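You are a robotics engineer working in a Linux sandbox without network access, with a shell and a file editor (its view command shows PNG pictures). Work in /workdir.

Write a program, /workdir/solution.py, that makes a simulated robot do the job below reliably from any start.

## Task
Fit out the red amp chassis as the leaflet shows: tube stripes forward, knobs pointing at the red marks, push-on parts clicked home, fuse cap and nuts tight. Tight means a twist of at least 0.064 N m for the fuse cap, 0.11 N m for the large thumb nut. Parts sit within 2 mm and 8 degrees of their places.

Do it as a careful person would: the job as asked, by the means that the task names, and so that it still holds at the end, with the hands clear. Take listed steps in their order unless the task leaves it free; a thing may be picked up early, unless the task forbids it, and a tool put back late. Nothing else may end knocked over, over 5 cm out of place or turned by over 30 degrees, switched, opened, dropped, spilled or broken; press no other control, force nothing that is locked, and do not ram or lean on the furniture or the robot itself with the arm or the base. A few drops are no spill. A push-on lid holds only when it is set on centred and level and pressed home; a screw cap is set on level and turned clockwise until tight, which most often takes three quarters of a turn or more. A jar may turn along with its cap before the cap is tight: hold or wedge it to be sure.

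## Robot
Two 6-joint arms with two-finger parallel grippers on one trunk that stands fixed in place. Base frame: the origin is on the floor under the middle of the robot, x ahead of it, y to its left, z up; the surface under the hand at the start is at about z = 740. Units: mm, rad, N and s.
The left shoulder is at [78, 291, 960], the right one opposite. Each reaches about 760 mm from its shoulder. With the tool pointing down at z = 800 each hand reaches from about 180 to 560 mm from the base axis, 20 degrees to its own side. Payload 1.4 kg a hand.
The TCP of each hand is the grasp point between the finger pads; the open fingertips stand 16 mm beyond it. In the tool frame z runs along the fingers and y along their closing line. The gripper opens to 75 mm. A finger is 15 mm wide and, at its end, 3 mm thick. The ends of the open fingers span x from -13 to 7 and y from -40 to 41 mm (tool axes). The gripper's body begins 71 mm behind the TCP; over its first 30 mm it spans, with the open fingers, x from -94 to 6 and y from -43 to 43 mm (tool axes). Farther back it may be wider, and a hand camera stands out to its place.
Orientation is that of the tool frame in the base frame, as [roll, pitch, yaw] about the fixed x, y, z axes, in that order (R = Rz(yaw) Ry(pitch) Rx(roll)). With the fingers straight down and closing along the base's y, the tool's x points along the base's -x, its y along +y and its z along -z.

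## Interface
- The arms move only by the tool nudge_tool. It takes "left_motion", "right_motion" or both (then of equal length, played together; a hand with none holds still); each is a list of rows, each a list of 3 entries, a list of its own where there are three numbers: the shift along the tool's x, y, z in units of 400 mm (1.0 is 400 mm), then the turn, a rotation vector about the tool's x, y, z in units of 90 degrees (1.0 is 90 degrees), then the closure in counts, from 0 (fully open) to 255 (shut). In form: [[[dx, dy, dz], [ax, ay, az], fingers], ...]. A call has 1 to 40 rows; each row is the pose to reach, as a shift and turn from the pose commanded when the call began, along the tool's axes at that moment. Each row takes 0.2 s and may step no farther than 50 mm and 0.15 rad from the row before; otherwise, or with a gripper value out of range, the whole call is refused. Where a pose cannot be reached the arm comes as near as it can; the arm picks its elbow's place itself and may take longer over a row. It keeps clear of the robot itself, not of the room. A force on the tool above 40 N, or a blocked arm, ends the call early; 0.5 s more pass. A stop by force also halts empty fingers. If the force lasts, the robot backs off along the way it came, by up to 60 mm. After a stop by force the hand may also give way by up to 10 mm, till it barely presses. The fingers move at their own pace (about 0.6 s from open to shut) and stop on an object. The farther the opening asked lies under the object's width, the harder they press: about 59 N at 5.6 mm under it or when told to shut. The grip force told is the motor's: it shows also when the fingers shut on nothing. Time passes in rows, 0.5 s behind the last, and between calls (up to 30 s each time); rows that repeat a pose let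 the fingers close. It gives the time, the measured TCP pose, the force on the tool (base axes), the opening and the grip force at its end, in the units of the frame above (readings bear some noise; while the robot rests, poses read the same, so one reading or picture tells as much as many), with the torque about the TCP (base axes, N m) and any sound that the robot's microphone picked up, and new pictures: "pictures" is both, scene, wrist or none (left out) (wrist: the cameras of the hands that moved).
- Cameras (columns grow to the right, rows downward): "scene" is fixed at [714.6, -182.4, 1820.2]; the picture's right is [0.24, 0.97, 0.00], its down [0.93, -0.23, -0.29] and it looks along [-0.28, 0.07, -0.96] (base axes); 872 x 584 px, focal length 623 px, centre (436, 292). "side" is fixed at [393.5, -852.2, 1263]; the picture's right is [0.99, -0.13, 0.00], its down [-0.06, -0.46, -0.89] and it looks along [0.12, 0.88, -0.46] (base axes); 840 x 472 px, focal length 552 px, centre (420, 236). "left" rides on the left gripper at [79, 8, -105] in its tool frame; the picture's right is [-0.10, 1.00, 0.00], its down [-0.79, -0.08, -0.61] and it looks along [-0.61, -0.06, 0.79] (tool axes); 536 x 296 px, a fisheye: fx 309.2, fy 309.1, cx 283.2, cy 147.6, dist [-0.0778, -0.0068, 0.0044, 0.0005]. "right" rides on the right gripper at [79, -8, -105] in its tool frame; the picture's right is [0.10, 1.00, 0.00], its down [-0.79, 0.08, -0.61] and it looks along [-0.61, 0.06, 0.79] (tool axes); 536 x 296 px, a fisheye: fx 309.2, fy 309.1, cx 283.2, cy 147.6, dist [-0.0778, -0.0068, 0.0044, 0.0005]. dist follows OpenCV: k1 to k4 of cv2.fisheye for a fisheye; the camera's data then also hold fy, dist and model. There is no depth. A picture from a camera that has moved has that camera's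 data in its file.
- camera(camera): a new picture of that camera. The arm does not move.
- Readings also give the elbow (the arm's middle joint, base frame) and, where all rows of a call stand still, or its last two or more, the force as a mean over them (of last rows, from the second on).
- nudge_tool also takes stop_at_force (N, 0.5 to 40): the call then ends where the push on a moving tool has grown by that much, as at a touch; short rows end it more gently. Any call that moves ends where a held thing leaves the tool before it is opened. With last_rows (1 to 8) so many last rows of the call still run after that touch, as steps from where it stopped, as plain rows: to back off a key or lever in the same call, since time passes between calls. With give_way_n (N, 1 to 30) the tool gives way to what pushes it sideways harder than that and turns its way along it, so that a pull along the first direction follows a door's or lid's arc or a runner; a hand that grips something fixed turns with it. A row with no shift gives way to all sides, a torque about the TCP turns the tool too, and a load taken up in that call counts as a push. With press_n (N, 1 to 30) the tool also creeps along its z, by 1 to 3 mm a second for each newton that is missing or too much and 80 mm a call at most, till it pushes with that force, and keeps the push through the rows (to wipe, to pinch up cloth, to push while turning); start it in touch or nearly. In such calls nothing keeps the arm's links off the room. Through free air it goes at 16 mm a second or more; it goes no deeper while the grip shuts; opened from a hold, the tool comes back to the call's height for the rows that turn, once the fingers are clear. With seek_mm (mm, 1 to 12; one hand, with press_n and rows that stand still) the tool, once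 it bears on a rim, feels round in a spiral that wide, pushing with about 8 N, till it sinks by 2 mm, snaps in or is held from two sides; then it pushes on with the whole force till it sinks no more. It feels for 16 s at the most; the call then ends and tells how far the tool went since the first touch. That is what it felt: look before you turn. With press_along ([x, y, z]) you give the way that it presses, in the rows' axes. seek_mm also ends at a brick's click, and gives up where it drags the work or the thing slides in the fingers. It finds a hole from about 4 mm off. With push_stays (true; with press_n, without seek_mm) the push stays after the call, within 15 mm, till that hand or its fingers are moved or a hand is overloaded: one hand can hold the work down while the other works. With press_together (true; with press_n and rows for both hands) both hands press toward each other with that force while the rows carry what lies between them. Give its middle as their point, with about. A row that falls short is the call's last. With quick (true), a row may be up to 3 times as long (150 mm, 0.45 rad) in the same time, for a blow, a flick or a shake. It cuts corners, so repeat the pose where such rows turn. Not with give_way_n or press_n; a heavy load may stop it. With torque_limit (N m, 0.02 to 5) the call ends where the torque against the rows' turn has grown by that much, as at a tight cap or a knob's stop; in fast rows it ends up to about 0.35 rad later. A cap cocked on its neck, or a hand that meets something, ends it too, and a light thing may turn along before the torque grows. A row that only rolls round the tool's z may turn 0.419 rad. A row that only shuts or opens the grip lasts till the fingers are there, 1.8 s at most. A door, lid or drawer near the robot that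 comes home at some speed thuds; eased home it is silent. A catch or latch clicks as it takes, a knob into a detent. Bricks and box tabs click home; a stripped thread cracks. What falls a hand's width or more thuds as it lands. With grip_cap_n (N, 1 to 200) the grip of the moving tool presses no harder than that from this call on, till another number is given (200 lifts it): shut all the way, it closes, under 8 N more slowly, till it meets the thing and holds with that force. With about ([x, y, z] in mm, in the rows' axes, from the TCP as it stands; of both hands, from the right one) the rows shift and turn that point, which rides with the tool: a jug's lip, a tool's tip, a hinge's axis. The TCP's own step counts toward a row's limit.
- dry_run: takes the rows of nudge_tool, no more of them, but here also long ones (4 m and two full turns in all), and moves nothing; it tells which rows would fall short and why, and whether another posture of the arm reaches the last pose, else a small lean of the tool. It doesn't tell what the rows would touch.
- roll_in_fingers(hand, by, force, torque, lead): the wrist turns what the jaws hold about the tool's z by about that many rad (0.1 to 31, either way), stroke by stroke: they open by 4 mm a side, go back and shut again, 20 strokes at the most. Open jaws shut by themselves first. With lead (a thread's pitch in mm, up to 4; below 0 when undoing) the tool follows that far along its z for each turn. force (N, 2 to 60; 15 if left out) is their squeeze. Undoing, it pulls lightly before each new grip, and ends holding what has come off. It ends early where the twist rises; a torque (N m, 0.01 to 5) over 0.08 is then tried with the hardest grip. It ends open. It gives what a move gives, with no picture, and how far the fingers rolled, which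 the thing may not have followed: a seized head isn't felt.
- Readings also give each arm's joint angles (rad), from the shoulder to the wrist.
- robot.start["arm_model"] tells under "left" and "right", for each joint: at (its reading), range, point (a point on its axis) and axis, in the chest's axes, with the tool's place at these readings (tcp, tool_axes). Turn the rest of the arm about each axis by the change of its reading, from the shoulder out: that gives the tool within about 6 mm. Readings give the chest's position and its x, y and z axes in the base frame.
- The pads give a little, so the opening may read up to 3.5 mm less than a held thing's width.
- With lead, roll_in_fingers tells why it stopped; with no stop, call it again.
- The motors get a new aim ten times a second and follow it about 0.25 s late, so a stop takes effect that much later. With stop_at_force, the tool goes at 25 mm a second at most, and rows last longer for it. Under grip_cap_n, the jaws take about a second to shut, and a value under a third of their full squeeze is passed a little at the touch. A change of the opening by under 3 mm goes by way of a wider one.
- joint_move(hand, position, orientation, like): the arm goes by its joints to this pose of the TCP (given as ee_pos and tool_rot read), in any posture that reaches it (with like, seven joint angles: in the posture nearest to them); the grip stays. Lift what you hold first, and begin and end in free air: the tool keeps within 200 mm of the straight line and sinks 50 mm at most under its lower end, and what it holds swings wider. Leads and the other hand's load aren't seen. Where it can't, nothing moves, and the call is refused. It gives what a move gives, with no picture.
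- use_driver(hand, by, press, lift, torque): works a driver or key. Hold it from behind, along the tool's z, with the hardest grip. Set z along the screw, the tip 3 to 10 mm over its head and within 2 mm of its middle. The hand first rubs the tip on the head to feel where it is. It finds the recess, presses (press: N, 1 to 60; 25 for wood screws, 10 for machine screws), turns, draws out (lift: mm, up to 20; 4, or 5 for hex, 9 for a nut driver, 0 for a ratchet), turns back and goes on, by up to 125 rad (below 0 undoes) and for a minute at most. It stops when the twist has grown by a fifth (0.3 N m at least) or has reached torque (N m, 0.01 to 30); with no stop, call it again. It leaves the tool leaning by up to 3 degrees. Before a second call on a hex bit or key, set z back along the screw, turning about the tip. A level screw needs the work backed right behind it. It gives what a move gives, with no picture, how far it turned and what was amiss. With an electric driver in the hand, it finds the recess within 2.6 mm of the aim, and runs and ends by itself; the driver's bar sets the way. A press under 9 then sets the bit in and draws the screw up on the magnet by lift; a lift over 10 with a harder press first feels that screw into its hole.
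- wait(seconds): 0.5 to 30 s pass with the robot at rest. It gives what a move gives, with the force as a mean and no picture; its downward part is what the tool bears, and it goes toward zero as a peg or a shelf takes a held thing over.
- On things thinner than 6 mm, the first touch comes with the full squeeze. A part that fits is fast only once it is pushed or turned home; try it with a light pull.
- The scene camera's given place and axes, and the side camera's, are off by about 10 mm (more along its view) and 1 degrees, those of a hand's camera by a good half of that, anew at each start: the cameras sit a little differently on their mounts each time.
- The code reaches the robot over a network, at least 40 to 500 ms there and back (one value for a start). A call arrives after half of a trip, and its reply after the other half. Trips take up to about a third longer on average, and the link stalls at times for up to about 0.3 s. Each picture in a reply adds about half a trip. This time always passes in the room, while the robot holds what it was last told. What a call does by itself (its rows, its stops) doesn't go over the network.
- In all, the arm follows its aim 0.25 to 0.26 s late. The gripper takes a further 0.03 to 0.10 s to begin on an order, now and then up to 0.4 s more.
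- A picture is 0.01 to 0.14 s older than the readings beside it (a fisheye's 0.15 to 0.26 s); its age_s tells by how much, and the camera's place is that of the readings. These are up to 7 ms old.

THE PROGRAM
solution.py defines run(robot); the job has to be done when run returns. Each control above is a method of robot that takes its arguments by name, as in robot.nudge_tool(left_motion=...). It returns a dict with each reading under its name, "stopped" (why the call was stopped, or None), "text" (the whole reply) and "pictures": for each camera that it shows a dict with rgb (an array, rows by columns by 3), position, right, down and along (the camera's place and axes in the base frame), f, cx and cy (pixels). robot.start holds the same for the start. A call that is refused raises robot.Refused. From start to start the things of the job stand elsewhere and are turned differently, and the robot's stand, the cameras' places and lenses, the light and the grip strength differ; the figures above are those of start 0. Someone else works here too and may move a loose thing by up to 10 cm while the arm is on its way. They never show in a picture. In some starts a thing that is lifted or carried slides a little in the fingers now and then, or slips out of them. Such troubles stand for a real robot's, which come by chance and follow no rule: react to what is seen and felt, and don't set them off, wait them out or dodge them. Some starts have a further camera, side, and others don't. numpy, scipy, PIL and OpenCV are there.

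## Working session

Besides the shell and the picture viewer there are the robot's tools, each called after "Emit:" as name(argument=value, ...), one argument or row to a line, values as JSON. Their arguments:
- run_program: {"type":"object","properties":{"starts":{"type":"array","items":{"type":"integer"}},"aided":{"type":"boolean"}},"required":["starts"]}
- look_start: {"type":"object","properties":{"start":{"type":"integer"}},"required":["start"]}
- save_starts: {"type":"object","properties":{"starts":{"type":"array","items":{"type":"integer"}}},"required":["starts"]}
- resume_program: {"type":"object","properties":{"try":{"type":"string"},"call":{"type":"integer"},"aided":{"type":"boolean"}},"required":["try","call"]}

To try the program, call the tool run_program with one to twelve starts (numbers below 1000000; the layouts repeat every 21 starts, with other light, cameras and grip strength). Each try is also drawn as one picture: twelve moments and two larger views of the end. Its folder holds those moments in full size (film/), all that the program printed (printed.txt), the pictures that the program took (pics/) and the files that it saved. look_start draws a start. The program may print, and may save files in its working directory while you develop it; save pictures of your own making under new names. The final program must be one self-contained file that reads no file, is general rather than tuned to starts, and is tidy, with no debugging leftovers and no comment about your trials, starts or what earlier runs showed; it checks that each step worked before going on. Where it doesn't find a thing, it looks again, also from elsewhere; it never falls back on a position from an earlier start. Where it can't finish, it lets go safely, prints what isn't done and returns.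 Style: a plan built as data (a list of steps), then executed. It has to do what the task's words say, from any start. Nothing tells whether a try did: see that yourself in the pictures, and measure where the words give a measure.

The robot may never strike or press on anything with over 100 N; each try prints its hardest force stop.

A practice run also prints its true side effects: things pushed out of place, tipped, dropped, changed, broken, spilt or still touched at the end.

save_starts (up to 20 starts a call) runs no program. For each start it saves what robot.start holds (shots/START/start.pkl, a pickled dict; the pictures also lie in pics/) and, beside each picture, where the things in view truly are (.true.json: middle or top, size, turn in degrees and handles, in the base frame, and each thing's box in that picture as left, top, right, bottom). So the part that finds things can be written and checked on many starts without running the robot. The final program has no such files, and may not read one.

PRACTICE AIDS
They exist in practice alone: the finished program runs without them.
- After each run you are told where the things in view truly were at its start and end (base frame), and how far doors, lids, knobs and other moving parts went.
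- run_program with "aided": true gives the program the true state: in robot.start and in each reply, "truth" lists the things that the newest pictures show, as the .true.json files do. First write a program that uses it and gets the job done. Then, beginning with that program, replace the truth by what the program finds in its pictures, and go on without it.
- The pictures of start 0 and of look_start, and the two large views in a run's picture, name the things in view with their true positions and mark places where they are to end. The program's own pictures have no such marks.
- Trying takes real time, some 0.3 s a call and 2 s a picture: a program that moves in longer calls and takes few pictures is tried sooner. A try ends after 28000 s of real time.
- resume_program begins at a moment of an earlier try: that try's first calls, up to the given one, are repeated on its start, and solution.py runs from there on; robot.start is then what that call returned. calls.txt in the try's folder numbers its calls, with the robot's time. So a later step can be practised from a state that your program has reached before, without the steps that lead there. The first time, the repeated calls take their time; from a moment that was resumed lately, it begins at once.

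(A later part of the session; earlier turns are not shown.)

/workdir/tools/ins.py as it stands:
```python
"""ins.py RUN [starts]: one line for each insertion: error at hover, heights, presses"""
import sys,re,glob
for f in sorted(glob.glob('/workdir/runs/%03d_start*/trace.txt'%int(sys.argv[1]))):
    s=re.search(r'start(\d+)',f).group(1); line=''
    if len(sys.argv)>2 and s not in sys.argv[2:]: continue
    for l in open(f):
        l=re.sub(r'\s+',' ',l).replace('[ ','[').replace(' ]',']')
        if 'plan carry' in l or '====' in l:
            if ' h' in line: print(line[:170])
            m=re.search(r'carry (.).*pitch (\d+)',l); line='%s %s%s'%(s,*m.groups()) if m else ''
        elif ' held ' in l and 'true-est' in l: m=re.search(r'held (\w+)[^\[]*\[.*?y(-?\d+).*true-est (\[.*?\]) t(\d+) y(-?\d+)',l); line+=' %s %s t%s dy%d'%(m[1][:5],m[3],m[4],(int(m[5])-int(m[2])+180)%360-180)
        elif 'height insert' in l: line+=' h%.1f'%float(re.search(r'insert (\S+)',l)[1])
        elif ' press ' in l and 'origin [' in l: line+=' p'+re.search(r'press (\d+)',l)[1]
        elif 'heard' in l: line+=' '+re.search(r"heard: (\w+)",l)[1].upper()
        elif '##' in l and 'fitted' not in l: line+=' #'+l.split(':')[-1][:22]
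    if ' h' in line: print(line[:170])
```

```bash
cd /workdir && cat src/p8*.py; cat dev/xb.py dev/x12.py dev/s1.py
```

```text
# ---------------------------------------------------------------- looking

# Views for the left arm, mirrored for the right: the place looked at, its distance, the hand's yaw and pitch.
CHASSIS_VIEWS = [((-50, 90, DECK), 320, 0, 10), ((-50, 60, DECK), 290, -70, 15), ((-50, 60, DECK), 270, -30, 30),
                 ((-40, 200, DECK), 300, 40, 10)]
VIEWS = grid((140, 170, 205, 245, 285, 330), np.arange(-150, 151, 15), np.arange(-30, 51, 10), (.12, .28))
PARK = np.array([1.3, -.1, 1.8, 1.3, 0, 0])
DRIFT = spread((0, 0, .02), (.06, .06, 0))
OVER_ALL_PARTS = BOARD + RECTIFIER.height + 15


def sight(cameras, points):
    """How well each hand camera's pose shows each point, beside the open fingers."""
    x, y, z = np.moveaxis(np.float32(carry(inverse(cameras), points)), -1, 0)
    across, down = np.abs(x) / np.maximum(z, 1), y / np.maximum(z, 1)
    behind_fingers = (across < .6) & (down > np.where(across > .15, -.14, .2))
    return ((across < 1) & (np.abs(down) < .44) & ~behind_fingers) * np.minimum(270 ** 2 / (x * x + y * y + z * z), 1)


class Lookout:
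    """Moves the cameras and keeps the world up to date."""

    def __init__(self, robot, kinds):
        self.robot, self.world, self.kinds = robot, World(), kinds
        self.arms = [Arm(robot, hand, self.world) for hand in SIDE]
        self.planner = Planner(self.world, self.arms)
        self.rng = np.random.default_rng(0)
        self.busy = None

    def go(self, arm, target, opening=None):
        """Take an arm to a pose or to joint angles by a clear way, after parking the other one. The fingers narrow first, or widen last."""
        if self.busy not in (None, arm):
            self.park()
        self.busy, arm.local = arm, np.eye(4)
        q = arm.solve(target) if target.ndim == 2 else target
        if arm.leeway(q) < -.01:
            raise Blocked("out of reach")
        if opening and opening < arm.opening - 1:
            arm.open_to(opening)
        path = self.planner.route(arm, q)
        arm.bias = np.zeros(6)
        arm.follow(path, 30 if arm.part else 40)
        if opening and opening > arm.opening + 1.5:
            arm.open_to(opening)

    def park(self):
        if self.busy:
            self.go(self.busy, PARK * (self.busy.side, 1, 1, 1, 1, 1))
            self.busy = None

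    def overview(self, first=False):
        """A picture of the scene camera, fitted to the board and the chassis."""
        world, picture = self.world, Picture(self.robot.camera(camera="scene")["pictures"]["scene"])
        if first:
            world.chassis.pose = shift(490)
            slide_roughly([picture], world.chassis, 220, 8, 8)
            board = Body(world.board.shape, world.chassis.pose, None)
            slide_roughly([picture], board, 120, 6, 5)
            self.scene_pose = inverse(board.pose) @ picture.told
            world.chassis.pose = inverse(board.pose) @ world.chassis.pose
        picture.assume(self.scene_pose, spread(1.5, 15))
        counts = adjust(picture, [world.chassis, world.board], (8, 6, 4, 3, 2, 2), world.hidden)
        if first and any(good < .3 * count for count, good in counts):
            raise Trouble("the chassis and its board are not clear in the picture")
        self.scene_pose = picture.pose
        return picture

    def begin(self):
        """Park both arms, find the bench and the easel, learn each arm's errors, and find the parts."""
        world = self.world
        for arm in self.arms:
            arm.synchronise()
            arm.follow(np.linspace(arm.aim, PARK * (arm.side, 1, 1, 1, 1, 1), 30))
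        pictures = [self.overview(first=True)]
        yaw = turn(Z, heading(pictures[0].pose @ inverse(pictures[0].told)))
        world.base = world.trunk.pose = shift(*(pictures[0].pose - yaw @ pictures[0].told)[:2, 3]) @ yaw
        for arm in self.arms:
            pictures += self.calibrate(arm)
            if arm is self.arms[0]:
                world.easel.pose = shift(230)
                slide_roughly([pictures[0], pictures[1], pictures[-1]], world.easel, 170, 26, 7)
                world.others = [world.easel]
            self.explore(arm, bench_tiles(), pictures)
        self.sort_out(pictures, bench_tiles())

    def calibrate(self, arm):
        """Pictures of the chassis from several sides, from which the arm learns its errors."""
        pictures = []
        for count, (place, distance, yaw, pitch) in enumerate(2 * CHASSIS_VIEWS):
            if count >= len(CHASSIS_VIEWS) and len(arm.sightings) >= 3:
                break
            poses = self.viewpoints(arm, np.multiply(place, (1, arm.side, 1)))
            misfit = np.abs((VIEWS - (distance, yaw * arm.side + 20 * (count > 3), pitch, .12)) / (40, 25, 15, .1)).sum(1)
            self.go_to_best(arm, poses, np.where(self.usable(arm, poses, 25 if len(arm.sightings) > 2 else 60), -misfit, -NEVER))
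            if arm.mount_found or arm.find_mount():
                pictures.append(self.look(arm))
        if len(arm.sightings) < 3:
            raise Lost(f"the {arm.hand} camera does not make out the chassis")
        return pictures

    def viewpoints(self, arm, place):
        """For each of VIEWS, the tool pose from which the camera sees a place, just clear of the fingers."""
        distance, yaw, pitch, lower = VIEWS.T
        spots = carry(arm.mount, distance[:, None] * unit(np.c_[0 * lower, -lower, 1 + 0 * lower]))
        return pointing(np.transpose(place), yaw * DEG, pitch * DEG) @ shift(*-spots.T)

    def usable(self, arm, poses, room=18):
        """Which poses are within reach and have room for the open hand."""
        usable = arm.leeway(arm.solve(arm.local @ poses)) > .04
        usable[usable] = self.world.solids().clearance(poses[usable], hand_balls(OPEN, OPEN), room + 1) > room
        return usable

    def go_to_best(self, arm, poses, merit):
        """Go to the best of some poses to which there is a way, and open the hand."""
        merit = merit - np.abs(arm.solve(poses) - arm.aim).max(1) / 4
        for best in np.argsort(-merit)[:6]:
            try:
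                if merit[best] > -NEVER / 2:
                    return self.go(arm, poses[best], OPEN)
            except Blocked:
                continue
        raise Blocked("no place to look from")

    def explore(self, arm, tiles, pictures, most=9):
        """Add pictures till they show the open squares of the bench on this arm's side from several sides."""
        cells = tiles + np.outer(floor_under(tiles) + 10, (0, 0, 1))
        solids = self.world.solids([self.world.floor, *(part for part in self.world.parts if not part.fitted)])
        cells = cells[(solids.distance(cells) > 0) & (cells[:, Y] * arm.side > -TILE)]
        if not len(cells):
            return
        poses = self.viewpoints(arm, self.rng.choice(cells, len(VIEWS)))
        fingers = carry(poses, hand_balls(OPEN, OPEN)[::6, :3])
        poses = self.rng.permutation(poses[self.usable(arm, poses, 25) & (fingers[..., Z].min(1) > OVER_ALL_PARTS)])[:300]

        def shown(cameras):
            quality = sight(cameras, cells)
            for row, camera in zip(quality, cameras):
                row[row > 0] *= ~solids.block(cells[row > 0], camera[:3, 3])
            return quality, unit(np.float32(cameras[:, None, :3, 3] - cells))

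        offers, directions = shown(poses @ arm.mount)
        fresh = [picture for picture in pictures if picture.fisheye]
        for count in range(most):
            for picture in fresh:
                [quality], [direction] = shown(picture.pose[None])
                offers *= 1 - quality * (.6 + .35 * np.exp(10 * ((directions * direction).sum(-1) - 1)))
            gains = offers.sum(1)
            if count and gains.max(initial=0) < min(4, .12 * len(cells)) or not len(gains):
                return
            self.go_to_best(arm, poses, gains * 4 / gains.max())
            fresh = [self.look(arm)]
            pictures += fresh

    def missing(self):
        kinds = [*self.kinds, DISH]
        for part in self.world.parts:
            kinds.remove(part.shape)
        return kinds

    def sort_out(self, pictures, tiles, leaning=False):
        """Find anew the loose parts on some squares of the bench, and any that are missing."""
        world = self.world
        former = [part for part in world.parts if not part.fitted and length(tiles[:, :2] - part.middle[:2]).min() < TILE * .7]
        world.parts = [part for part in world.parts if part not in former]
        found = find_parts([Scan(picture, world, world.parts) for picture in pictures], self.missing(), tiles, former, leaning)
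        self.take_in(found, former)

    def take_in(self, found, former):
        for part in found:
            for other in former:
                if other.shape is part.shape:
                    part.succeed(other)
        self.world.parts += found

    def search(self, centre=None):
        """Look over the bench again, all of it or round a place."""
        tiles, pictures = bench_tiles(centre, 125), []
        if self.busy:
            self.rise(self.busy, OVER_ALL_PARTS - self.busy.pose()[Z, 3])
        for arm in sorted(self.arms, key=lambda arm: arm is not self.busy):
            self.explore(arm, tiles, pictures)
        self.park()
        self.sort_out([*pictures, self.overview()], tiles, True)

    def rise(self, arm, height):
        """Take the hand straight up, as far as it can."""
        path = arm.line(arm.pose(), shift(z=max(height, 0)) @ arm.pose())
        reached = np.cumprod(arm.leeway(path) > min(0, arm.leeway(path[0])) - .005).sum()
        if height > 0 and reached > 1:
            arm.follow(path[:reached], 12)

    def look(self, arm):
        """A picture from the hand's camera, whose pose is fitted to the board and the chassis."""
        world, picture = self.world, arm.picture()
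        chassis, learning = world.chassis, len(arm.sightings) < 3
        if arm.part:
            arm.part.pose = picture.pose @ inverse(arm.mount) @ arm.held
        known = chassis.pose, chassis.cov + DRIFT

        def register(search):
            chassis.pose, chassis.cov = known
            picture.assume(picture.guess, picture.guess_cov)
            if search == "chassis":
                chassis.cov = spread((1e-3, 1e-3, 2), (5, 5, 1e-2))
                slide_roughly([picture], chassis, 110, 20, 3)
            elif search:
                aim_roughly(picture, [chassis, world.board], *search)
            counts = adjust(picture, [chassis, world.board], (8, 6, 4, 3, 2, 2)[not search:], world.hidden)
            count, good = np.sum(counts, 0)
            return good - .35 * count, counts, (picture.pose, picture.cov, chassis.pose, chassis.cov)

        tries = [register((9, 6) if learning else None)]
        (count, good), (others, more) = tries[0][1]
        if good + more < .5 * (count + others) and not learning:
            tries.append(register((1.5, 1.5)))
            if count > 80 and max(counts[0][1] for _, counts, _ in tries) < .35 * count:
                tries.append(register("chassis"))
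                tries = tries[:2 + (tries[2][1][0][1] > max(.55 * tries[2][1][0][0], 60))]
        merit, _, result = max(tries, key=lambda entry: entry[0])
        if merit > (30 if learning else 2):
            picture.pose, picture.cov, chassis.pose, chassis.cov = result
            arm.learn(picture)
        else:
            picture.assume(picture.guess, picture.guess_cov)
            chassis.pose, chassis.cov = known
        arm.anchor(picture)
        return picture

    def look_closely(self, arm, part, earlier):
        """A near picture of a part, from another side than the earlier ones and, if possible, facing its marks."""
        poses = self.viewpoints(arm, part.middle)
        eyes = (poses @ arm.mount)[:, :3, 3]
        views = unit(eyes - part.middle)
        merit = -VIEWS[:, 0] / 70 - np.maximum(part.shape.extent / 2 / VIEWS[:, 0] + VIEWS[:, 3] - .46, 0) * 15
        merit += self.rng.normal(size=len(merit)) / 10 - ((np.arcsin(views[:, Z]) / DEG - 47) / 22) ** 2
        if earlier:
            cosines = views @ unit(np.array([picture.pose[:3, 3] for picture in earlier]) - part.middle).T
            merit += 3 * np.minimum(np.arccos(np.minimum(cosines.max(1), 1)), 1.05)
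        if len(part.odds) > 1 and part.within(7) < .9:
            merit += 4 * mark_places(part, eyes)[1] @ part.chances
        best = np.flatnonzero(self.usable(arm, poses))
        best = best[np.argsort(-merit[best])][:150]
        solids, hull = self.world.solids([part]), carry(part.pose, part.shape.hull[::len(part.shape.hull) // 30 + 1])
        hull[:, Z] = np.maximum(hull[:, Z], floor_under(hull) + 2)
        self.go_to_best(arm, poses[best], merit[best] - [6 * solids.block(hull, eye).mean() for eye in eyes[best]])
        return self.look(arm)

    def inspect(self, part, pictures=(), strictness=1):
        """Measure a loose part from near by. Gives it as it was found, or nothing if it is not there."""
        world, kind, pictures, centre = self.world, part.shape, list(pictures), part.middle
        arm = min(self.arms, key=lambda arm: length(arm.root()[:3, 3] - centre) - 60 * (arm is self.busy))
        near = [other for other in world.parts if length(other.middle - centre) < 45 and not other.fitted and other.shape is not DISH]
        for count in (2, 3):
            while len(pictures) < count:
                pictures.append(self.look_closely(arm, part, pictures))
            rest = [other for other in world.parts if other not in near]
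            found = find_parts([Scan(picture, world, rest, centre) for picture in pictures], [other.shape for other in near],
                               bench_tiles(centre, 32), near, count > 2)
            same = min((other for other in found if other.shape is kind), key=lambda other: length(other.middle - centre), default=None)
            if same and same.score > 1.6 * kind.least and length(same.middle - centre) < 15:
                break
        world.parts = rest
        self.take_in([other for other in found if other.score > other.shape.least * strictness], near)
        if same not in world.parts:
            return None
        same.pose = levelled(kind, same.pose)
        refine(same, pictures, world, resting_spread(same, 3, 2, .8))
        for _ in range(2):
            if not same.known:
                pictures.append(self.look_closely(arm, same, pictures))
                refine(same, pictures[-1:], world, same.cov)
        return same

    def find(self, kind, favourite=None, pictures=()):
        """A loose part of this kind, freshly measured: the favourite, or else the one that is easiest to take."""
        place = favourite and favourite.middle
        for attempt in range(6):
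            parts = [part for part in self.world.parts if part.shape is kind and not part.fitted]
            if parts and (attempt or favourite in (None, *parts)):
                part = favourite if favourite in parts else min(parts, key=self.planner.effort)
                place, part = part.middle, self.inspect(part, pictures if part is favourite else (), .9 ** attempt)
                if part:
                    return part
            self.search(None if attempt in (2, 4) else place)
        raise Lost(f"cannot find a {kind.name}")
# ---- logging harness (practice only)
import os, pickle, time, sys, traceback, fcntl
np.set_printoptions(suppress=True, precision=1, linewidth=200)
NAMES={'small pre':PREAMP,'black power':POWER,'brown rect':RECTIFIER,'tube shield':SHIELD,'pointer':KNOB,'ceramic':FUSE,'green pilot':JEWEL,'fuse cap':CAP,'large thumb':NUT,'tube guard':GUARD}
def kind_of(name): return next((v for k,v in NAMES.items() if name.startswith(k)),None)
def startno(): return int(re.search(r'start(\d+)',os.getcwd()).group(1))
def tpose(t,c):
    k=kind_of(t['name']); return shift(*(np.array(t['centre'])-c))@turn(Z,(t['yaw']+90)*DEG)@turn(Y,t['tilt']*DEG*(t['tilt']>4))@shift(z=-k.height/2)
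ROBOT=None; CAP_S=3600
class Overtime(BaseException): pass
def stack():
    f=sys._getframe(2); names=[]
    while f:
        n=f.f_code.co_name
        if n in('run','_run'): break
        if n not in('wrapper','call','<lambda>','<listcomp>','<genexpr>','send','take','picture'): names.append(n)
        f=f.f_back
    return names[::-1]
def note(*a):
    R=ROBOT; R.trace.write('%4d %4.0fs '%(R.n,R.last['time_s'])+' '.join(('%.2f'%x if isinstance(x,(float,np.floating)) else str(x)) for x in a)+'\n'); R.trace.flush()
class Logged:
    """robot wrapper that keeps every picture with the readings and the truth"""
    def __init__(s,robot):
        global ROBOT; ROBOT=s
        s.r=robot; s.start=robot.start; s.Refused=robot.Refused; s.last=robot.start; s.truth=robot.start.get('truth') or []; s.n=0; s.entry=None; s.count=0
        g=[t for t in s.truth if t['name']=='tube guard']; s.c=np.r_[g[0]['centre'][:2],0]+(167,0,0) if g else np.zeros(3)
        s.trace=open('trace.txt','w'); s.file=open('log.pkl','wb'); s.calls=open('moves.txt','w')
    def __getattr__(s,name):
        def call(**k):
            if s.last['time_s']>CAP_S: raise Overtime()
            r=getattr(s.r,name)(**k); s.n+=1
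            if name=='camera':
                s.flush(); s.truth=r.get('truth') or []; s.count+=1
                s.entry=dict(i=s.count-1,cam=k['camera'],tag='/'.join(stack()),pic=dict(r['pictures'][k['camera']]),n=s.n,c=s.c,read={a:b for a,b in s.last.items() if a not in('pictures','text','truth','arm_model')},truth=s.truth)
            elif name!='dry_run':
                s.last=r; h='left' if 'left_motion' in k or k.get('hand')=='left' else 'right'; heard=re.findall(r'heard:[^\n]*',r['text'])
                s.calls.write('%d %.0f %s %s rows%d pos%s F%s T%s open%.1f grip%.0f %s %s\n'%(s.n,r['time_s'],h[0],'/'.join(stack()[-3:]),len(k.get(h+'_motion',[])),r[h+'_ee_pos'],r[h+'_ft_force'],r[h+'_wrist_torque'],r[h+'_opening'],r[h+'_finger_force'],heard or '',r['stopped'] or '')); s.calls.flush()
                if heard or r['stopped']: note('   !!','/'.join(stack()[-3:]),heard,r['stopped'] or '')
            return r
        return call
    def flush(s):
        if s.entry: pickle.dump(s.entry,s.file); s.file.flush(); s.entry=None
def told(pose,kind):
    m=carry(pose,[kind.middle])[0]; return '%s%s t%.0f y%.0f'%(kind.name,m,np.arccos(np.clip(pose[Z,Z],-1,1))/DEG,heading(pose,X if abs(pose[Z,Z])>.9 else Z)/DEG)
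def versus(part):
    R=ROBOT; T=[t for t in R.truth if kind_of(t['name']) is part.shape]; s=told(part.pose,part.shape)+(' p%.2f/%.2f'%(part.within(22),part.within(5)) if len(part.odds)>1 else '')
    if not T: return s
    t=min(T,key=lambda t:length(np.array(t['centre'])-R.c-part.middle))
    return s+' | true-est %s t%.0f y%.0f'%(np.array(t['centre'])-R.c-part.middle,t['tilt'],wrapped((t['yaw']+90)*DEG)/DEG)
def after(owner,name):
    def deco(f):
        old=getattr(owner,name) if owner else globals()[name]
        def wrapper(*a,**k):
            r=old(*a,**k)
            try: f(r,*a,**k)
            except Exception: note('LOGGER',traceback.format_exc())
            return r
        setattr(owner,name,wrapper) if owner else globals().__setitem__(name,wrapper)
    return deco
@after(Lookout,'look')
def _(p,s,arm):
    w=s.world; p.i=ROBOT.entry['i']; ROBOT.entry.update(M=p.pose,cov=p.cov,guess=p.guess,covered=np.packbits(p.covered),mount=arm.mount,held=arm.held,holding=arm.part and w.parts.index(arm.part),chassis=w.chassis.pose,easel=w.easel.pose,base=w.base,errors=arm.errors,
        parts=[(b.shape.name,b.pose,b.fitted) for b in w.parts]); d=untwist(inverse(p.guess)@p.pose)
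    note('  pic',p.i,arm.hand,'/'.join(ROBOT.entry['tag'].split('/')[-3:-1]),'moved %.1fdeg %.1fmm'%(length(d[:3])/DEG,length(d[3:])),'chassis',w.chassis.pose[:2,3],'%.1f'%(heading(w.chassis.pose)/DEG))
@after(Lookout,'overview')
def _(p,s,*a,**k): ROBOT.entry.update(M=p.pose,cov=p.cov,chassis=s.world.chassis.pose); note('  pic',ROBOT.entry['i'],'overview')
@after(Lookout,'sort_out')
def _(r,s,*a): note('sorted; missing',[k.name for k in s.missing()],'; '.join('%s %.0f'%(told(p.pose,p.shape),p.score) for p in s.world.parts if not p.fitted))
@after(Lookout,'inspect')
def _(r,s,part,*a): note('inspected',told(part.pose,part.shape),'->',r and versus(r)+' score %.0f'%r.score)
@after(None,'best_near')
def _(r,scans,kind,pose,cov): d=untwist(inverse(pose)@r[0]); note('    near',stack()[-2],kind.name,'score %.1f'%r[1],d[:3]/DEG,d[3:])
@after(None,'refine')
def _(r,part,*a): note('    refined',stack()[-2],versus(part))
def shown(m,arm): 
    return '%s cost %.1f final %s width %.0f'%(m.arm.hand,m.cost,m.final,m.width)+(' tool pitch %.0f'%(np.arccos(-(m.target@m.grasp)[Z,Z])/DEG)+' to '+str(m.target[:3,3])+' t%.0f'%(np.arccos(np.clip(m.target[Z,Z],-1,1))/DEG) if m.target is not None else ' FETCH')
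@after(Planner,'plan_pick')
def _(m,s,part,goal): note('plan pick',shown(m,None),'grasp at',m.grasp[:3,3],'pick pitch %.0f'%(np.arccos(-(part.pose@m.grasp)[Z,Z])/DEG))
@after(Planner,'plan_carry')
def _(m,s,*a): note('plan carry',shown(m,None))
@after(Fitter,'hover')
def _(r,s,arm,*a): note('   held',versus(arm.part),'open %.1f'%arm.opening)
@after(Arm,'shut')
def _(r,arm,f): stack()[-1]=='screw' or note('   shut %.0f N open %.1f'%(f,arm.opening))
@after(Arm,'settle')
def _(r,arm,pose,*a,**k): d=untwist(inverse(arm.pose())@pose); note('   settled',stack()[-1],'%.1fdeg'%(length(d[:3])/DEG),(pose-arm.pose())[:3,3])
@after(Fitter,'height')
def _(r,s,arm,step): note('   height',stack()[-1],float(r),'xy',(arm.pose()@arm.held-s.seat(step))[:2,3])
@after(Fitter,'play')
def _(r,*a): note('   play',float(r))
@after(Arm,'press')
def _(r,arm,rows,point,force):
    d=untwist(inverse(arm.pose())@arm.pose_at(arm.aim)); R=arm.reading
    note('   press',force,'origin',(arm.pose()@arm.held)[:3,3] if arm.part and len(rows)<3 else '','z %.1f'%arm.pose()[Z,3],'lag %.1f'%((arm.pose()[:3,:3]@d[:3])[Z]/DEG),'T %.3f'%R[arm.hand+'_wrist_torque'][Z],'open %.1f grip %.0f'%(arm.opening,R[arm.hand+'_finger_force']),'rows',len(rows))
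def locked(f):
    def wrapper(*a,**k):
        with open('/tmp/heavy%d.lock'%(startno()%2),'w') as lock:
            fcntl.flock(lock,fcntl.LOCK_EX); return f(*a,**k)
    return wrapper
Lookout.sort_out=locked(Lookout.sort_out)
_print=print
def print(*a): note('##',*a); _print(*a) if not str(a[0]).startswith('fitted') else None
def report(t0):
    import resource; ROBOT.flush(); _print('cpu %.0f s, %d pictures, %d calls, %.0f s, %d MB'%(time.process_time()-t0,ROBOT.count,ROBOT.n,ROBOT.last['time_s'],resource.getrusage(0).ru_maxrss/1000))
_run=run
def run(robot):
    t0=time.process_time()
    try: _run(Logged(robot))
    except Overtime: _print('OVERTIME')
    finally: report(t0)
# subsets of the plan, going on after failures
def run(robot):
    t0=time.process_time(); R=Logged(robot); F=Fitter(R,[s.kind for s in PLAN]); done=[]
    try:
        F.begin()
        for k in SUBSETS.get(startno(),range(len(PLAN))):
            step=PLAN[k]; note('==== step',k,step.name)
            try: F.fit(step); done.append(k); note('fitted')
            except Exception as e:
                print('FAILED',step.name,repr(e)); note(traceback.format_exc())
                try: F.finish()
                except Exception: note(traceback.format_exc())
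        F.finish(); F.overview()
    except (Exception,Overtime) as e: print('ENDED',repr(e)); note(traceback.format_exc())
    finally: _print('done',done); report(t0)
SUBSETS={}
SUBSETS={126:[13,14],127:[13,15,12],130:[10,11,12],131:[10,11,12],134:[4,5,6],135:[0,1,2,3],137:[7,8,9,11],140:[4,5,6],136:[],138:[],139:[],141:[]}
if SUBSETS.get(startno())==[]: Lookout.sort_out=lambda *a:None
```

```bash
cd /workdir && grep -n -B3 -A6 "torque grew" runs/016_start13[01]/moves.txt | cut -c1-230 | head -40; python3 tools/ins.py 016 | cut -c1-220 | head -60
```

```text
runs/016_start131/moves.txt-133-175 430 r fit/screw/open_to rows1 pos[337.1, -88.7, 842.9] F[-0.1, 0.1, -1.0] T[0.04, 0.0, 0.03] open27.2 grip0  
runs/016_start131/moves.txt-134-176 434 r fit/screw/safe rows17 pos[342.7, -89.0, 842.8] F[-1.0, -0.9, 0.9] T[0.0, 0.02, 0.0] open27.2 grip0  
runs/016_start131/moves.txt-135-177 436 r fit/screw/shut rows3 pos[343.0, -88.5, 843.1] F[2.8, 0.4, -0.1] T[-0.03, 0.04, 0.08] open18.1 grip16  
runs/016_start131/moves.txt:136:178 439 r fit/screw/safe rows12 pos[338.5, -88.8, 842.8] F[-0.7, 0.1, 0.4] T[0.14, -0.11, -0.05] open18.1 grip16  stopped in row 12 (right hand): the torque grew by the amount asked; the commanded p
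runs/016_start131/moves.txt-137-179 440 r fit/screw/open_to rows1 pos[337.7, -88.7, 842.7] F[-0.2, 0.2, -0.1] T[0.01, -0.04, -0.04] open27.2 grip0  
runs/016_start131/moves.txt-138-180 444 r fit/screw/safe rows17 pos[341.9, -89.0, 842.1] F[0.9, 0.0, -0.1] T[0.03, 0.03, 0.0] open27.2 grip0  
runs/016_start131/moves.txt-139-181 446 r fit/screw/shut rows3 pos[343.6, -88.8, 842.4] F[0.4, 0.5, 0.5] T[-0.02, 0.0, -0.04] open18.1 grip16  
runs/016_start131/moves.txt-140-182 451 r fit/screw/safe rows12 pos[337.5, -87.7, 841.8] F[2.1, 0.6, 1.5] T[0.04, -0.02, 0.08] open18.1 grip16  
runs/016_start131/moves.txt-141-183 452 r fit/screw/open_to rows1 pos[336.2, -88.9, 841.2] F[0.0, 0.4, 0.0] T[-0.03, 0.0, 0.0] open27.1 grip0  
runs/016_start131/moves.txt-142-184 456 r fit/screw/safe rows17 pos[341.1, -88.9, 841.6] F[-0.1, -0.5, 0.3] T[0.0, 0.03, -0.03] open27.1 grip0  
126 r30 guard [-1.7 -0. -0.7] t1 dy0 h11.0 h0.9
126 l40 thumb [-209.3 -266.5 -206.9] t0 dy31 h4.7
127 r0 guard [-0.8 2.6 -0.8] t0 dy1 h2.3
127 r0 thumb [-1.6 0.9 -0.4] t0 dy-108 h5.5 h5.8
130 r0 fuse [-1.2 1.8 0.7] t1 dy-25 h10.3
130 r30 fuse [-0.2 -1.5 0.8] t0 dy-3 h1.8
131 r0 fuse [0.5 -0.6 -0.2] t1 dy-20 h9.3
131 l0 jewel [1.6 -0.3 0.4] t0 dy-61 h5.8 h5.7 h1.6 SNAP p4
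131 r30 fuse [0.5 -1.4 -0.7] t0 dy92 h2.5 h3.2
134 r20 recti [0.1 -0.2 2.1] t1 dy0 h7.3 SNAP p4
134 r40 power [0.3 -3. 3.2] t1 dy-2 h10.1 p4 SNAP p8
134 r30 power [-0.1 -0.1 1.8] t1 dy0 h8.9 p4 SNAP p8
135 l40 pream [0.4 3.8 -0.2] t0 dy-1 h1.3 SNAP p4
135 l10 pream [0.7 2.8 0.8] t1 dy-3 h5.6 h5.5 h3.9 SNAP p4
135 l30 shiel [-1.9 2.1 1.4] t0 dy-160 h45.7 h7.0 p4 p8 p14 POP p20 SNAP p25 POP
135 l50 shiel [-0.3 0.6 1.5] t0 dy-83 h48.8 h8.2 h8.2 h7.9 # it does not find its 
135 l50 shiel [0.7 0.8 2.] t0 dy-84 POP h48.7 h8.4 h8.6 h3.1 SNAP p4
137 l0 knob [-7.1 0.4 0.] t0 dy2 h1.3 SNAP p4
137 l10 knob [-2.8 1.4 1.2] t6 dy0 h9.2 h9.0 h2.5 p4 p8 p14 p20 p25 # it does not click hom
137 l10 knob [-2.2 1.2 0.6] t5 dy0 h8.9 p4 p8 p14 SNAP p20
 # no way to take the kn # no way to take the kn # the held thing left t
137 r0 # the held thing left t # it is no longer where # it is no longer where # 375 1160s ## ENDED Ov
140 r40 recti [-3.1 0.6 1.2] t1 dy1 h10.3 p4 SNAP p8
140 r50 power [-0.6 0.7 2.2] t1 dy1 h11.2 SNAP p4
140 r40 power [-2.6 -0.2 1.3] t0 dy-3 h11.1 p4 SNAP p8 POP
```

```bash
cd /workdir && cat src/p3*.py
```

```text
# ---------------------------------------------------------------- shapes

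TABLE, BOARD, DECK = 740., 749., 806.
TABLE_EDGE = -258
TUBE_ROW, PANEL_ROW = -10.2, -68.3
NOVAL_TOP, OCTAL_TOP = 817.7, 820.9
NOVALS, OCTALS, SHAFTS, POSTS = (138., 90.), (8., -46., -103.), (110., 50., -10.), (50., -152.)
LAMP, FUSE_HOLDER = -75., -135.
BIG_RINGS, SMALL_RINGS = [(50, -235), (50, -310), (-25, -310)], [(30, 300), (30, 235)]
FUSE_STAND, JEWEL_RING, NUT_PINS = (-25, -235), (-100, -300), [(-160, -200), (-160, -260)]


def box(x0, x1, y0, y1, z0, z1):
    """A solid: its middle, its half sizes along x and y, a radius added to those, its half height."""
    return [(x0 + x1) / 2, (y0 + y1) / 2, (z0 + z1) / 2, abs(x1 - x0) / 2, abs(y1 - y0) / 2, 0, (z1 - z0) / 2]


def post(x, y, radius, z0, z1):
    return [x, y, (z0 + z1) / 2, 0, 0, radius, (z1 - z0) / 2]


@dataclass(eq=False)
class Fixture:
    """A shape whose edges are the same from every side."""
    samples: np.ndarray
    solids: list

    def outline(self, eye):
        return self.samples


def chassis_shape():
    parts = [straight((x, -160, DECK), (x, 160, DECK), (way, 0, 0), "cream", "red") for x, way in ((-94.3, 1), (-41.6, -1))]
    parts += [straight((-90, side * 165.2, DECK), (-46, side * 165.2, DECK), (0, -side, 0), "cream", "red", 4) for side in (1, -1)]
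    parts += [circle((TUBE_ROW, y, OCTAL_TOP), 16.8, "white", "shade") for y in OCTALS[:2]]
    parts += [circle((TUBE_ROW, y, NOVAL_TOP), 11.85, "white", "shade") for y in NOVALS]
    for y in OCTALS:
        parts.append(np.delete(circle((TUBE_ROW, y, OCTAL_TOP), 3.6, "black", "white", 8), 4, 0))
        parts += [edges((TUBE_ROW, y, OCTAL_TOP) + 8.73 * spokes(8, np.pi / 8), np.eye(3)[k], np.eye(3)[1 - k], "ink", "white", 1.2)
                  for k in (0, 1)]
    for y in OCTALS + NOVALS:
        parts.append(straight((-29.4, y, DECK), (-35.4, y, DECK), (0, 1, 0), "white", "red", 2, 1.6))
        parts.append(edges((-37.7 if y in OCTALS else -34.8, y, DECK), (0, 1, 0), (1, 0, 0), "white", "red"))
    for y in SHAFTS:
        out = turn(Z, np.r_[-5:0, 1:6] * 26.8 * DEG)[:, :3, X]
        parts.append(edges((PANEL_ROW, y, DECK) + 20 * out, out, np.cross([0, 0, 1], out), "ink", "cream", .4))
        parts += [straight((-42.9, y + side * 3.6, DECK), (-47.3, y + side * 1.1, DECK), (0, -side, 0), "mark", "cream", 2.5)
                  for side in (1, -1)]
    solids = [box(-95, 95, -170, 170, BOARD, DECK), box(36, 90, -147, -53, DECK, 872), box(40, 86, -38, 32, DECK, 858),
              post(66, 100, 18, DECK, 855), post(PANEL_ROW, LAMP, 8.5, DECK, 814.5),
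              post(PANEL_ROW, FUSE_HOLDER, 9, DECK, 817), post(PANEL_ROW, FUSE_HOLDER, 6, DECK, 824)]
    solids += [post(TUBE_ROW, y, 17, DECK, OCTAL_TOP) for y in OCTALS] + [post(TUBE_ROW, y, 12, DECK, NOVAL_TOP) for y in NOVALS]
    solids += [post(PANEL_ROW, y, 3, DECK, 820) for y in SHAFTS]
    solids += [post(TUBE_ROW, y, radius, DECK, top) for y in POSTS for radius, top in ((5, 920), (2.5, 933))]
    return Fixture(np.vstack(parts), solids)


def board_shape():
    parts = [straight((x, -355, BOARD), (x, 355, BOARD), (way, 0, 0), "board", "wood", 15) for x, way in ((-210, 1), (110, -1))]
    parts += [straight((-205, side * 360, BOARD), (105, side * 360, BOARD), (0, -side, 0), "board", "wood", 12) for side in (1, -1)]
    solids = [box(15, 290, -700, -470, TABLE, 850), box(15, 290, 490, 720, TABLE, 850),
              post(*FUSE_STAND, 8.5, BOARD, 761), post(*JEWEL_RING, 9, BOARD, 758)]
    solids += [post(*place, 2.5, BOARD, 754) for place in NUT_PINS]
    solids += [box(-197, -137, side * 51, side * 60, BOARD, 761) for side in (1, -1)]
    for places, outer, inner, top in ((BIG_RINGS, 18.9, 10, 765.9), (SMALL_RINGS, 13.8, 6.7, 759.6)):
        for place in places:
            parts += [circle((*place, top), inner, "hole", "ring", 12), circle((*place, top), outer, "ring", "bark", 12)]
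            solids.append(post(*place, outer, BOARD, top))
    return Fixture(np.vstack(parts), solids)


def easel_shape():
    """The leaflet on its stand, with the origin under the middle of its lower edge."""
    lean = shift(z=TABLE + 2) @ turn(Y, 29.5 * DEG)
    parts = []
    for corners, inside, outside, step in (([(208, 298), (208, 0), (-208, 0), (-208, 298)], "paper", "wood", 30),
                                           ([(-184, 36), (-184, 83), (-62, 83), (-62, 36)], "red", "paper", 12),
                                           ([(62, 70), (88, 38), (-22, 17), (-42, 58)], "red", "paper", 12),
                                           ([(184, 236), (192, 218), (112, 197), (102, 222)], "red", "paper", 12)):
        corners = carry(lean, [(0, y, up) for y, up in corners])
        parts += [straight(start, end, np.cross(unit(end - start), lean[:3, X]), inside, outside, step)
                  for start, end in zip(corners, corners[1:])]
    solids = [box(up * np.tan(29.5 * DEG) - 4, 190, -214, 214, TABLE + up, TABLE + up + 22) for up in range(0, 260, 22)]
    return Fixture(np.vstack(parts), solids)


# Mean and deviation of brightness against the floor, of redness and of yellowness, all as logarithms.
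MATERIALS = dict(black=((-1.15, .08, .1), (.33, .07, .1)), glass=((-.15, .06, .145), (.22, .04, .055)),
                 silver=((0, .13, .18), (.28, .06, .1)), brown=((-.6, .47, .45), (.25, .1, .12)),
                 green=((-.28, -.65, .65), (.25, .3, .18)), brass=((-.1, .25, .82), (.5, .08, .22)),
                 white=((.25, .08, .13), (.3, .05, .08)), moss=((-.5, -.24, .29), (.25, .08, .08)))
TELLING = dict(green=3.5, line=4)
EDGE = -1


def patches(points, normal, area, material):
    """Features that are pieces of a surface: place, normal, area, material."""
    points = np.atleast_2d(points)
    return np.column_stack([points, np.broadcast_to(normal, points.shape), np.full(len(points), area * TELLING.get(material, 1)),
                            np.full(len(points), [*MATERIALS, "line"].index(material))])


def creases(corners, step):
    """Features along a line through corners: place, tangent, length, EDGE."""
    pieces = []
    for start, end in zip(corners, corners[1:]):
        samples = straight(start, end, 0, step=step)
        pieces += [(*row[:6], length(np.subtract(end, start)) / len(samples), EDGE) for row in samples]
    return np.array(pieces)


@dataclass(eq=False)
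class Kind:
    """A kind of part: a turned profile and perhaps a straight-sided block."""
    name: str
    profile: list             # from the bottom: z, radius, material from there on
    rims: list                # z and radius of the circles that show as edges
    grips: list               # between which heights it may be held, its width there, at which spins (None: any)
    tilts: tuple              # the tilts at which it comes to rest; the second is the one to lay it down at
    depths: tuple             # how far beyond the TCP it may be held
    asides: tuple = (0,)      # how far from its axis it may be held
    block: tuple = None       # corners (anticlockwise), bottom, top, material
    lines: tuple = ()         # marks on the block's top: start, end, width, colour
    holes: tuple = ()         # in the block's top: y, radius
    stripe: tuple = None      # between which heights it runs, and at which radius
    rolls: dict = field(default_factory=dict)    # at which spins it rests at a tilt, if that matters
    holders: tuple = ([(9e3, 0)], 0, 0)    # their places, within which distance they hold it, how high over the board
    toppled: float = .95      # how much evidence for any pose but the upright one counts
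    squeeze: float = 45
    least: float = 8          # the score under which a find is not believed
    hole: float = 0           # the radius of the hole that tells its closed end from its open one

    def __post_init__(self):
        self.levels, self.radii = np.array([entry[:2] for entry in self.profile], float).T
        self.height, self.radius = self.levels[-1], self.radii.max()
        self.middle = np.array([0, 0, self.height / 2])
        self.keyed = bool(self.stripe or self.block)
        self.variants = turn(Z, np.arange(0, 360, 3 if self.stripe else 360) * DEG)
        if self.hole:
            self.variants = about(shift(*self.middle), turn(Y, (0, np.pi)))
        self.bore = np.interp(np.arange(-1, self.height + 1, .5) + .25, self.levels, self.radii, 0, 0).astype(np.float32)
        step = max(self.height / 24, 2)
        self.solids, wall, fixed = [], [], []
        for (z0, r0, material), (z1, r1, _) in zip(self.profile, self.profile[1:]):
            span = np.hypot(z1 - z0, r1 - r0)
            if z1 > z0 and r0 + r1:
                self.solids.append(post(0, 0, max(r0, r1), z0, z1))
                count = int(span / step) + 1
                wall += [(z0 + t * (z1 - z0), r0 + t * (r1 - r0), (z1 - z0) / span, (r0 - r1) / span, span / count)
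                         for t in (np.arange(count) + .5) / count if material != "pins"]
            if material in MATERIALS:
                count = int(span / step / 2) + 1
                for k, t in enumerate((np.arange(count) + .5) / count):
                    z, r = z0 + t * (z1 - z0), r0 + t * (r1 - r0)
                    out = spokes(int(np.pi * r / step) + 1, k)
                    fixed.append(patches(r * out + (0, 0, z), (out * (z1 - z0) + (0, 0, r0 - r1)) / span,
                                         2 * np.pi * r * span / count / len(out), material))
        for z, r in self.rims:
            rim = circle((0, 0, z), r, count=max(int(2 * np.pi * r / step), 10))
            fixed.append(np.c_[rim[:, :6], np.tile((2 * np.pi * r / len(rim), EDGE), (len(rim), 1))])
        self.wall = np.array(wall, np.float32).reshape(-1, 5)
        self.shoulders = np.zeros((0, 14), np.float32)
        for (z0, r0, _), (z, r, _), (z1, r1, _) in zip(self.profile, self.profile[1:], self.profile[2:]):
            if z0 < z < z1 and r0 > r > r1:
                rim = circle((0, 0, z), r, count=max(int(2 * np.pi * r / step), 10))
                normals = [-rim[:, INWARD] * rise + (0, 0, fall) for rise, fall in ((z - z0, r0 - r), (z1 - z, r - r1))]
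                rim = np.column_stack([rim[:, :6], np.tile((2 * np.pi * r / len(rim), EDGE), (len(rim), 1)), *normals])
                self.shoulders = np.vstack([self.shoulders, rim]).astype(np.float32)
        rings = {*zip(self.levels, self.radii), *map(tuple, self.wall[::2, :2])}
        self.hull = np.vstack([r * spokes(12 if r else 1) + (0, 0, z) for z, r in rings])
        self.marks = np.zeros((0, 13))
        self.fixed = np.vstack(fixed + (self.add_block() if self.block else [])).astype(np.float32)
        self.extent = np.ptp(self.hull, axis=0).max()
        self.materials = np.intersect1d(self.fixed[:, 7], range(len(MATERIALS))).astype(int)

    def add_block(self):
        corners, bottom, top, material = self.block
        ring = np.array(corners + corners[:1], float)
        step = max(np.ptp(ring, axis=0).max() / 40, 2.5)
        self.faces = unit(np.diff(ring, axis=0)[:, ::-1] * (1, -1))
        self.faces = np.c_[self.faces, (self.faces * ring[1:]).sum(1)].astype(np.float32)
        self.solids.append(box(ring[:, X].min(), ring[:, X].max(), ring[:, Y].min(), ring[:, Y].max(), bottom, top))
        rings = [np.c_[ring, np.full(len(ring), z)] for z in (bottom, top)]
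        self.hull = np.vstack([self.hull, *rings])
        features = [creases(line, step) for line in [*rings, *zip(rings[0][1:], rings[1][1:])]]
        for face, start, end in zip(self.faces, ring, ring[1:]):
            middles = straight((*start, (bottom + top) / 2), (*end, (bottom + top) / 2), 0, step=2 * step)[:, POINT]
            area = length(end - start) * (top - bottom) / len(middles)
            features += [patches(middles, (*face[:2], 0), area, material)] if material else []
        marks = [circle((0, y, top), radius, "black", "white", 8) for y, radius in self.holes]
        if self.holes:
            face = grid(np.linspace(-20, 20, 5), np.linspace(-110, 110, 23), [top])
            face = face[(np.abs(face[:, X]) > 17) | ((np.abs(face[:, Y]) > 85) & (face[:, X] != 0))]
            features += [patches(face[k::2], (0, 0, 1), 70, shine) for k, shine in enumerate(("white", "silver"))]
        for start, end, width, colour in self.lines:
            start, end = np.array((*start, top)), np.array((*end, top))
            marks.append(straight(start, end, np.cross((0, 0, 1), unit(end - start)), colour,
                                  "black" if colour == "white" else "white", 1.5 * step, width))
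            features += [] if self.holes else [patches(straight(start, end, 0, step=2)[:, POINT], (0, 0, 1), 8, "line")]
        self.marks = np.vstack([self.marks, *marks])
        return features

    def contains(self, x, y, z):
        """Which points lie clearly inside."""
        inside = np.hypot(x, y) < self.bore[np.clip(2 * z + 2, 0, len(self.bore) - 1).astype(int)] - .6
        if self.block:
            within = (z > self.block[1] + .3) & (z < self.block[2] - .3)
            for face in self.faces:
                within &= x * face[0] + y * face[1] < face[2] - .4
            inside |= within
        return inside

    def features(self, eyes):
        """What each eye sees of it: places, directions, sizes across the line of sight, materials."""
        eyes = eyes.astype(np.float32)[:, None]
        z, r, out, up, span = np.tile(self.wall, (2, 1)).T
        grazing = (r - up * (eyes[..., Z] - z) / out) / (length(eyes[..., :2]) + 1e-3)
        sides = np.repeat(np.float32([1, -1]), len(self.wall))
        angle = np.arctan2(eyes[..., Y], eyes[..., X]) + sides * np.arccos(np.clip(grazing, -1, 1))
        cos, sin = np.cos(angle), np.sin(angle)
        contour = np.stack(np.broadcast_arrays(r * cos, r * sin, z, -up * cos, -up * sin, out, span * (np.abs(grazing) < 1),
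                                               np.float32(EDGE)), -1)
        shoulders, views = np.tile(self.shoulders[:, :8], (len(eyes), 1, 1)), eyes - self.shoulders[:, POINT]
        shoulders[..., 6] *= (views * self.shoulders[:, 8:11]).sum(-1) * (views * self.shoulders[:, 11:]).sum(-1) < 0
        features = np.concatenate([contour, shoulders, np.broadcast_to(self.fixed, (len(eyes),) + self.fixed.shape)], 1)
        points, directions, materials = features[..., :3], features[..., 3:6], features[0, :, 7].astype(int)
        views = unit(eyes - points)
        facing = np.einsum("...k,...k", views, directions)
        sizes = features[..., 6] * np.where(materials == EDGE, np.sqrt(np.maximum(1 - facing ** 2, 0)), np.maximum(facing - .15, 0))
        for distance in (2.5, 7, 14, 25):
            sizes *= ~self.contains(*np.moveaxis(points + distance * views, -1, 0))
        return points, directions, sizes, materials

    def outline(self, eye):
        points, directions, sizes, materials = self.features(eye[None])
        chosen = (materials == EDGE) & (sizes[0] > .7)
        points, tangents = points[0, chosen], directions[0, chosen]
        samples = edges(points, tangents, unit(np.cross(tangents, eye - points)))
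        return np.vstack([samples, self.marks]) if eye[Z] > self.height + 10 else samples


OCTAL_PINS = [(0, 0, "pins"), (0, 9.5, "pins")]
PREAMP = Kind("preamp tube", [(0, 0, "pins"), (0, 6, "pins"), (7, 6, "glass"), (7, 9.5, "glass"), (9, 10.5, "glass"),
                              (44, 10.5, None), (49, 8.5, None), (53, 3, "pins"), (56, 0, None)],
              [(7.5, 10), (43, 10.5)], [((12, 44), 21, None)], (0, 90, 72), (2, 9), stripe=(14, 40, 10.6), holders=(SMALL_RINGS, 7, 3.2), least=6)
POWER = Kind("power tube", OCTAL_PINS + [(14.5, 9.5, "black"), (14.5, 16, "black"), (35, 16, None), (35, 14.3, "glass"), (72, 14.3, None),
                                         (79, 12, None), (84, 6, None), (85, 0, None)],
             [(14.5, 16), (35, 15.5), (71, 14.3)], [((37, 72), 28.6, None)], (0, 92, 74, 102), (-4, 5), stripe=(16, 33, 16.2), holders=(BIG_RINGS, 8, 2.4), least=13)
RECTIFIER = Kind("rectifier", OCTAL_PINS + [(14.5, 9.5, "brown"), (14.5, 16, "brown"), (35.5, 16, None), (35.5, 14.3, "glass"), (50, 17.3, "glass"),
                                            (61, 19.3, "glass"), (68, 19.5, "glass"), (77, 17.5, "glass"), (88, 12.8, None),
                                            (97, 12.8, None), (103, 8, None), (105, 0, None)],
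                 [(14.5, 16), (35.5, 15.5)], [((56, 74), 38.5, None)], (0, 87, 77, 100), (-8, 3), stripe=(16, 34, 16.2), holders=(BIG_RINGS, 8, 2.4), least=15)
SHIELD = Kind("shield", [(0, 0, None), (0, 13.5, "silver"), (66, 13.5, None), (66, 0, None)],
              [(0, 13.3), (66, 13.2), (66, 6)], [((24, 66), 27, None)], (0, 90), (-2, 7), least=9, hole=6)
KNOB = Kind("knob", [(0, 0, "black"), (0, 10.5, "black"), (9, 10.5, "black"), (10.5, 7, None), (10.5, 0, None), (20, 0, None)],
            [(0, 10.5)], [((3, 10), 21, (345, 0, 15, 165, 180, 195)), ((11, 20), 30, (75, 90, 105, 255, 270, 285))], (0, 100, 29, 180), (7, 10, 13),
            block=([(-13, -5.5), (2, -5.5), (17, -1.3), (17, 1.3), (2, 5.5), (-13, 5.5)], 11, 20, "black"),
            lines=[((0, 0), (16, 0), 1.8, "white")], rolls={100: (-110, -70, 70, 110, 180), 29: (0,)}, toppled=.85)
FUSE = Kind("fuse", [(0, 0, None), (0, 3.1, None), (6.5, 3.1, "white"), (25.5, 3.1, None), (32, 3.1, None), (32, 0, None)],
            [(0, 3.1), (32, 3.1)], [((20, 32), 6.2, None)], (0, 90), (8, 11, 14), holders=([FUSE_STAND], 6, 0), least=2)
JEWEL = Kind("jewel", [(0, 0, None), (0, 3.5, None), (7, 3.5, None), (7, 8.5, None), (14, 8.5, None), (14, 7, "green"),
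                       (17.5, 4.8, "green"), (19, 0, None)],
             [(0, 3.5), (7, 8.5), (14, 8.5), (14, 7)], [((7, 14), 17, None), ((10, 14), 17, None)], (0, 90, 49, 137, 180), (8, 11, 13), holders=([JEWEL_RING], 6, 0), toppled=.85, least=5)
CAP = Kind("fuse cap", [(0, 0, "black"), (0, 9.3, "black"), (23, 9.3, None), (23, 0, None)],
           [(0, 9.3), (23, 9.2)], [((6, 23), 18.6, None)], (0, 90), (4, 9), toppled=.7)
NUT = Kind("thumb nut", [(0, 0, "brass"), (0, 5.5, "brass"), (4, 5.5, "brass"), (4, 10, "brass"), (11, 10, "brass"),
                         (11, 3, None), (11, 0, None)],
           [(4, 10), (11, 9.8), (11, 2.5)], [((4, 11), 20, None)], (0, 90, 35, 180), (10, 11, 12), holders=(NUT_PINS, 6, 0), toppled=.65)
GUARD = Kind("guard", [(0, 0, None), (11, 0, None)], [], [((0, 11), 48, (90, 270))], (0,), (8, 11), (-85, -40, 0, 40, 85),
             block=([(-24, -114), (24, -114), (24, 114), (-24, 114)], 0, 11, None), holes=[(-101, 3), (101, 3)],
             lines=[((-15, y), (15, y), 3.6, "black") for y in range(-77, 78, 11)], holders=([(-167, 0)], 45, 12), squeeze=60, least=18)
BALL = [(35 - 25.5 * np.cos(angle), 25.5 * np.sin(angle), "moss") for angle in np.arange(60, 181, 20) * DEG]
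DISH = Kind("dish", [(0, 0, None), (22, 0, None)] + BALL, [], [], (0,), (),
            block=([(-32, -32), (32, -32), (32, 32), (-32, 32)], 0, 23, None))
```

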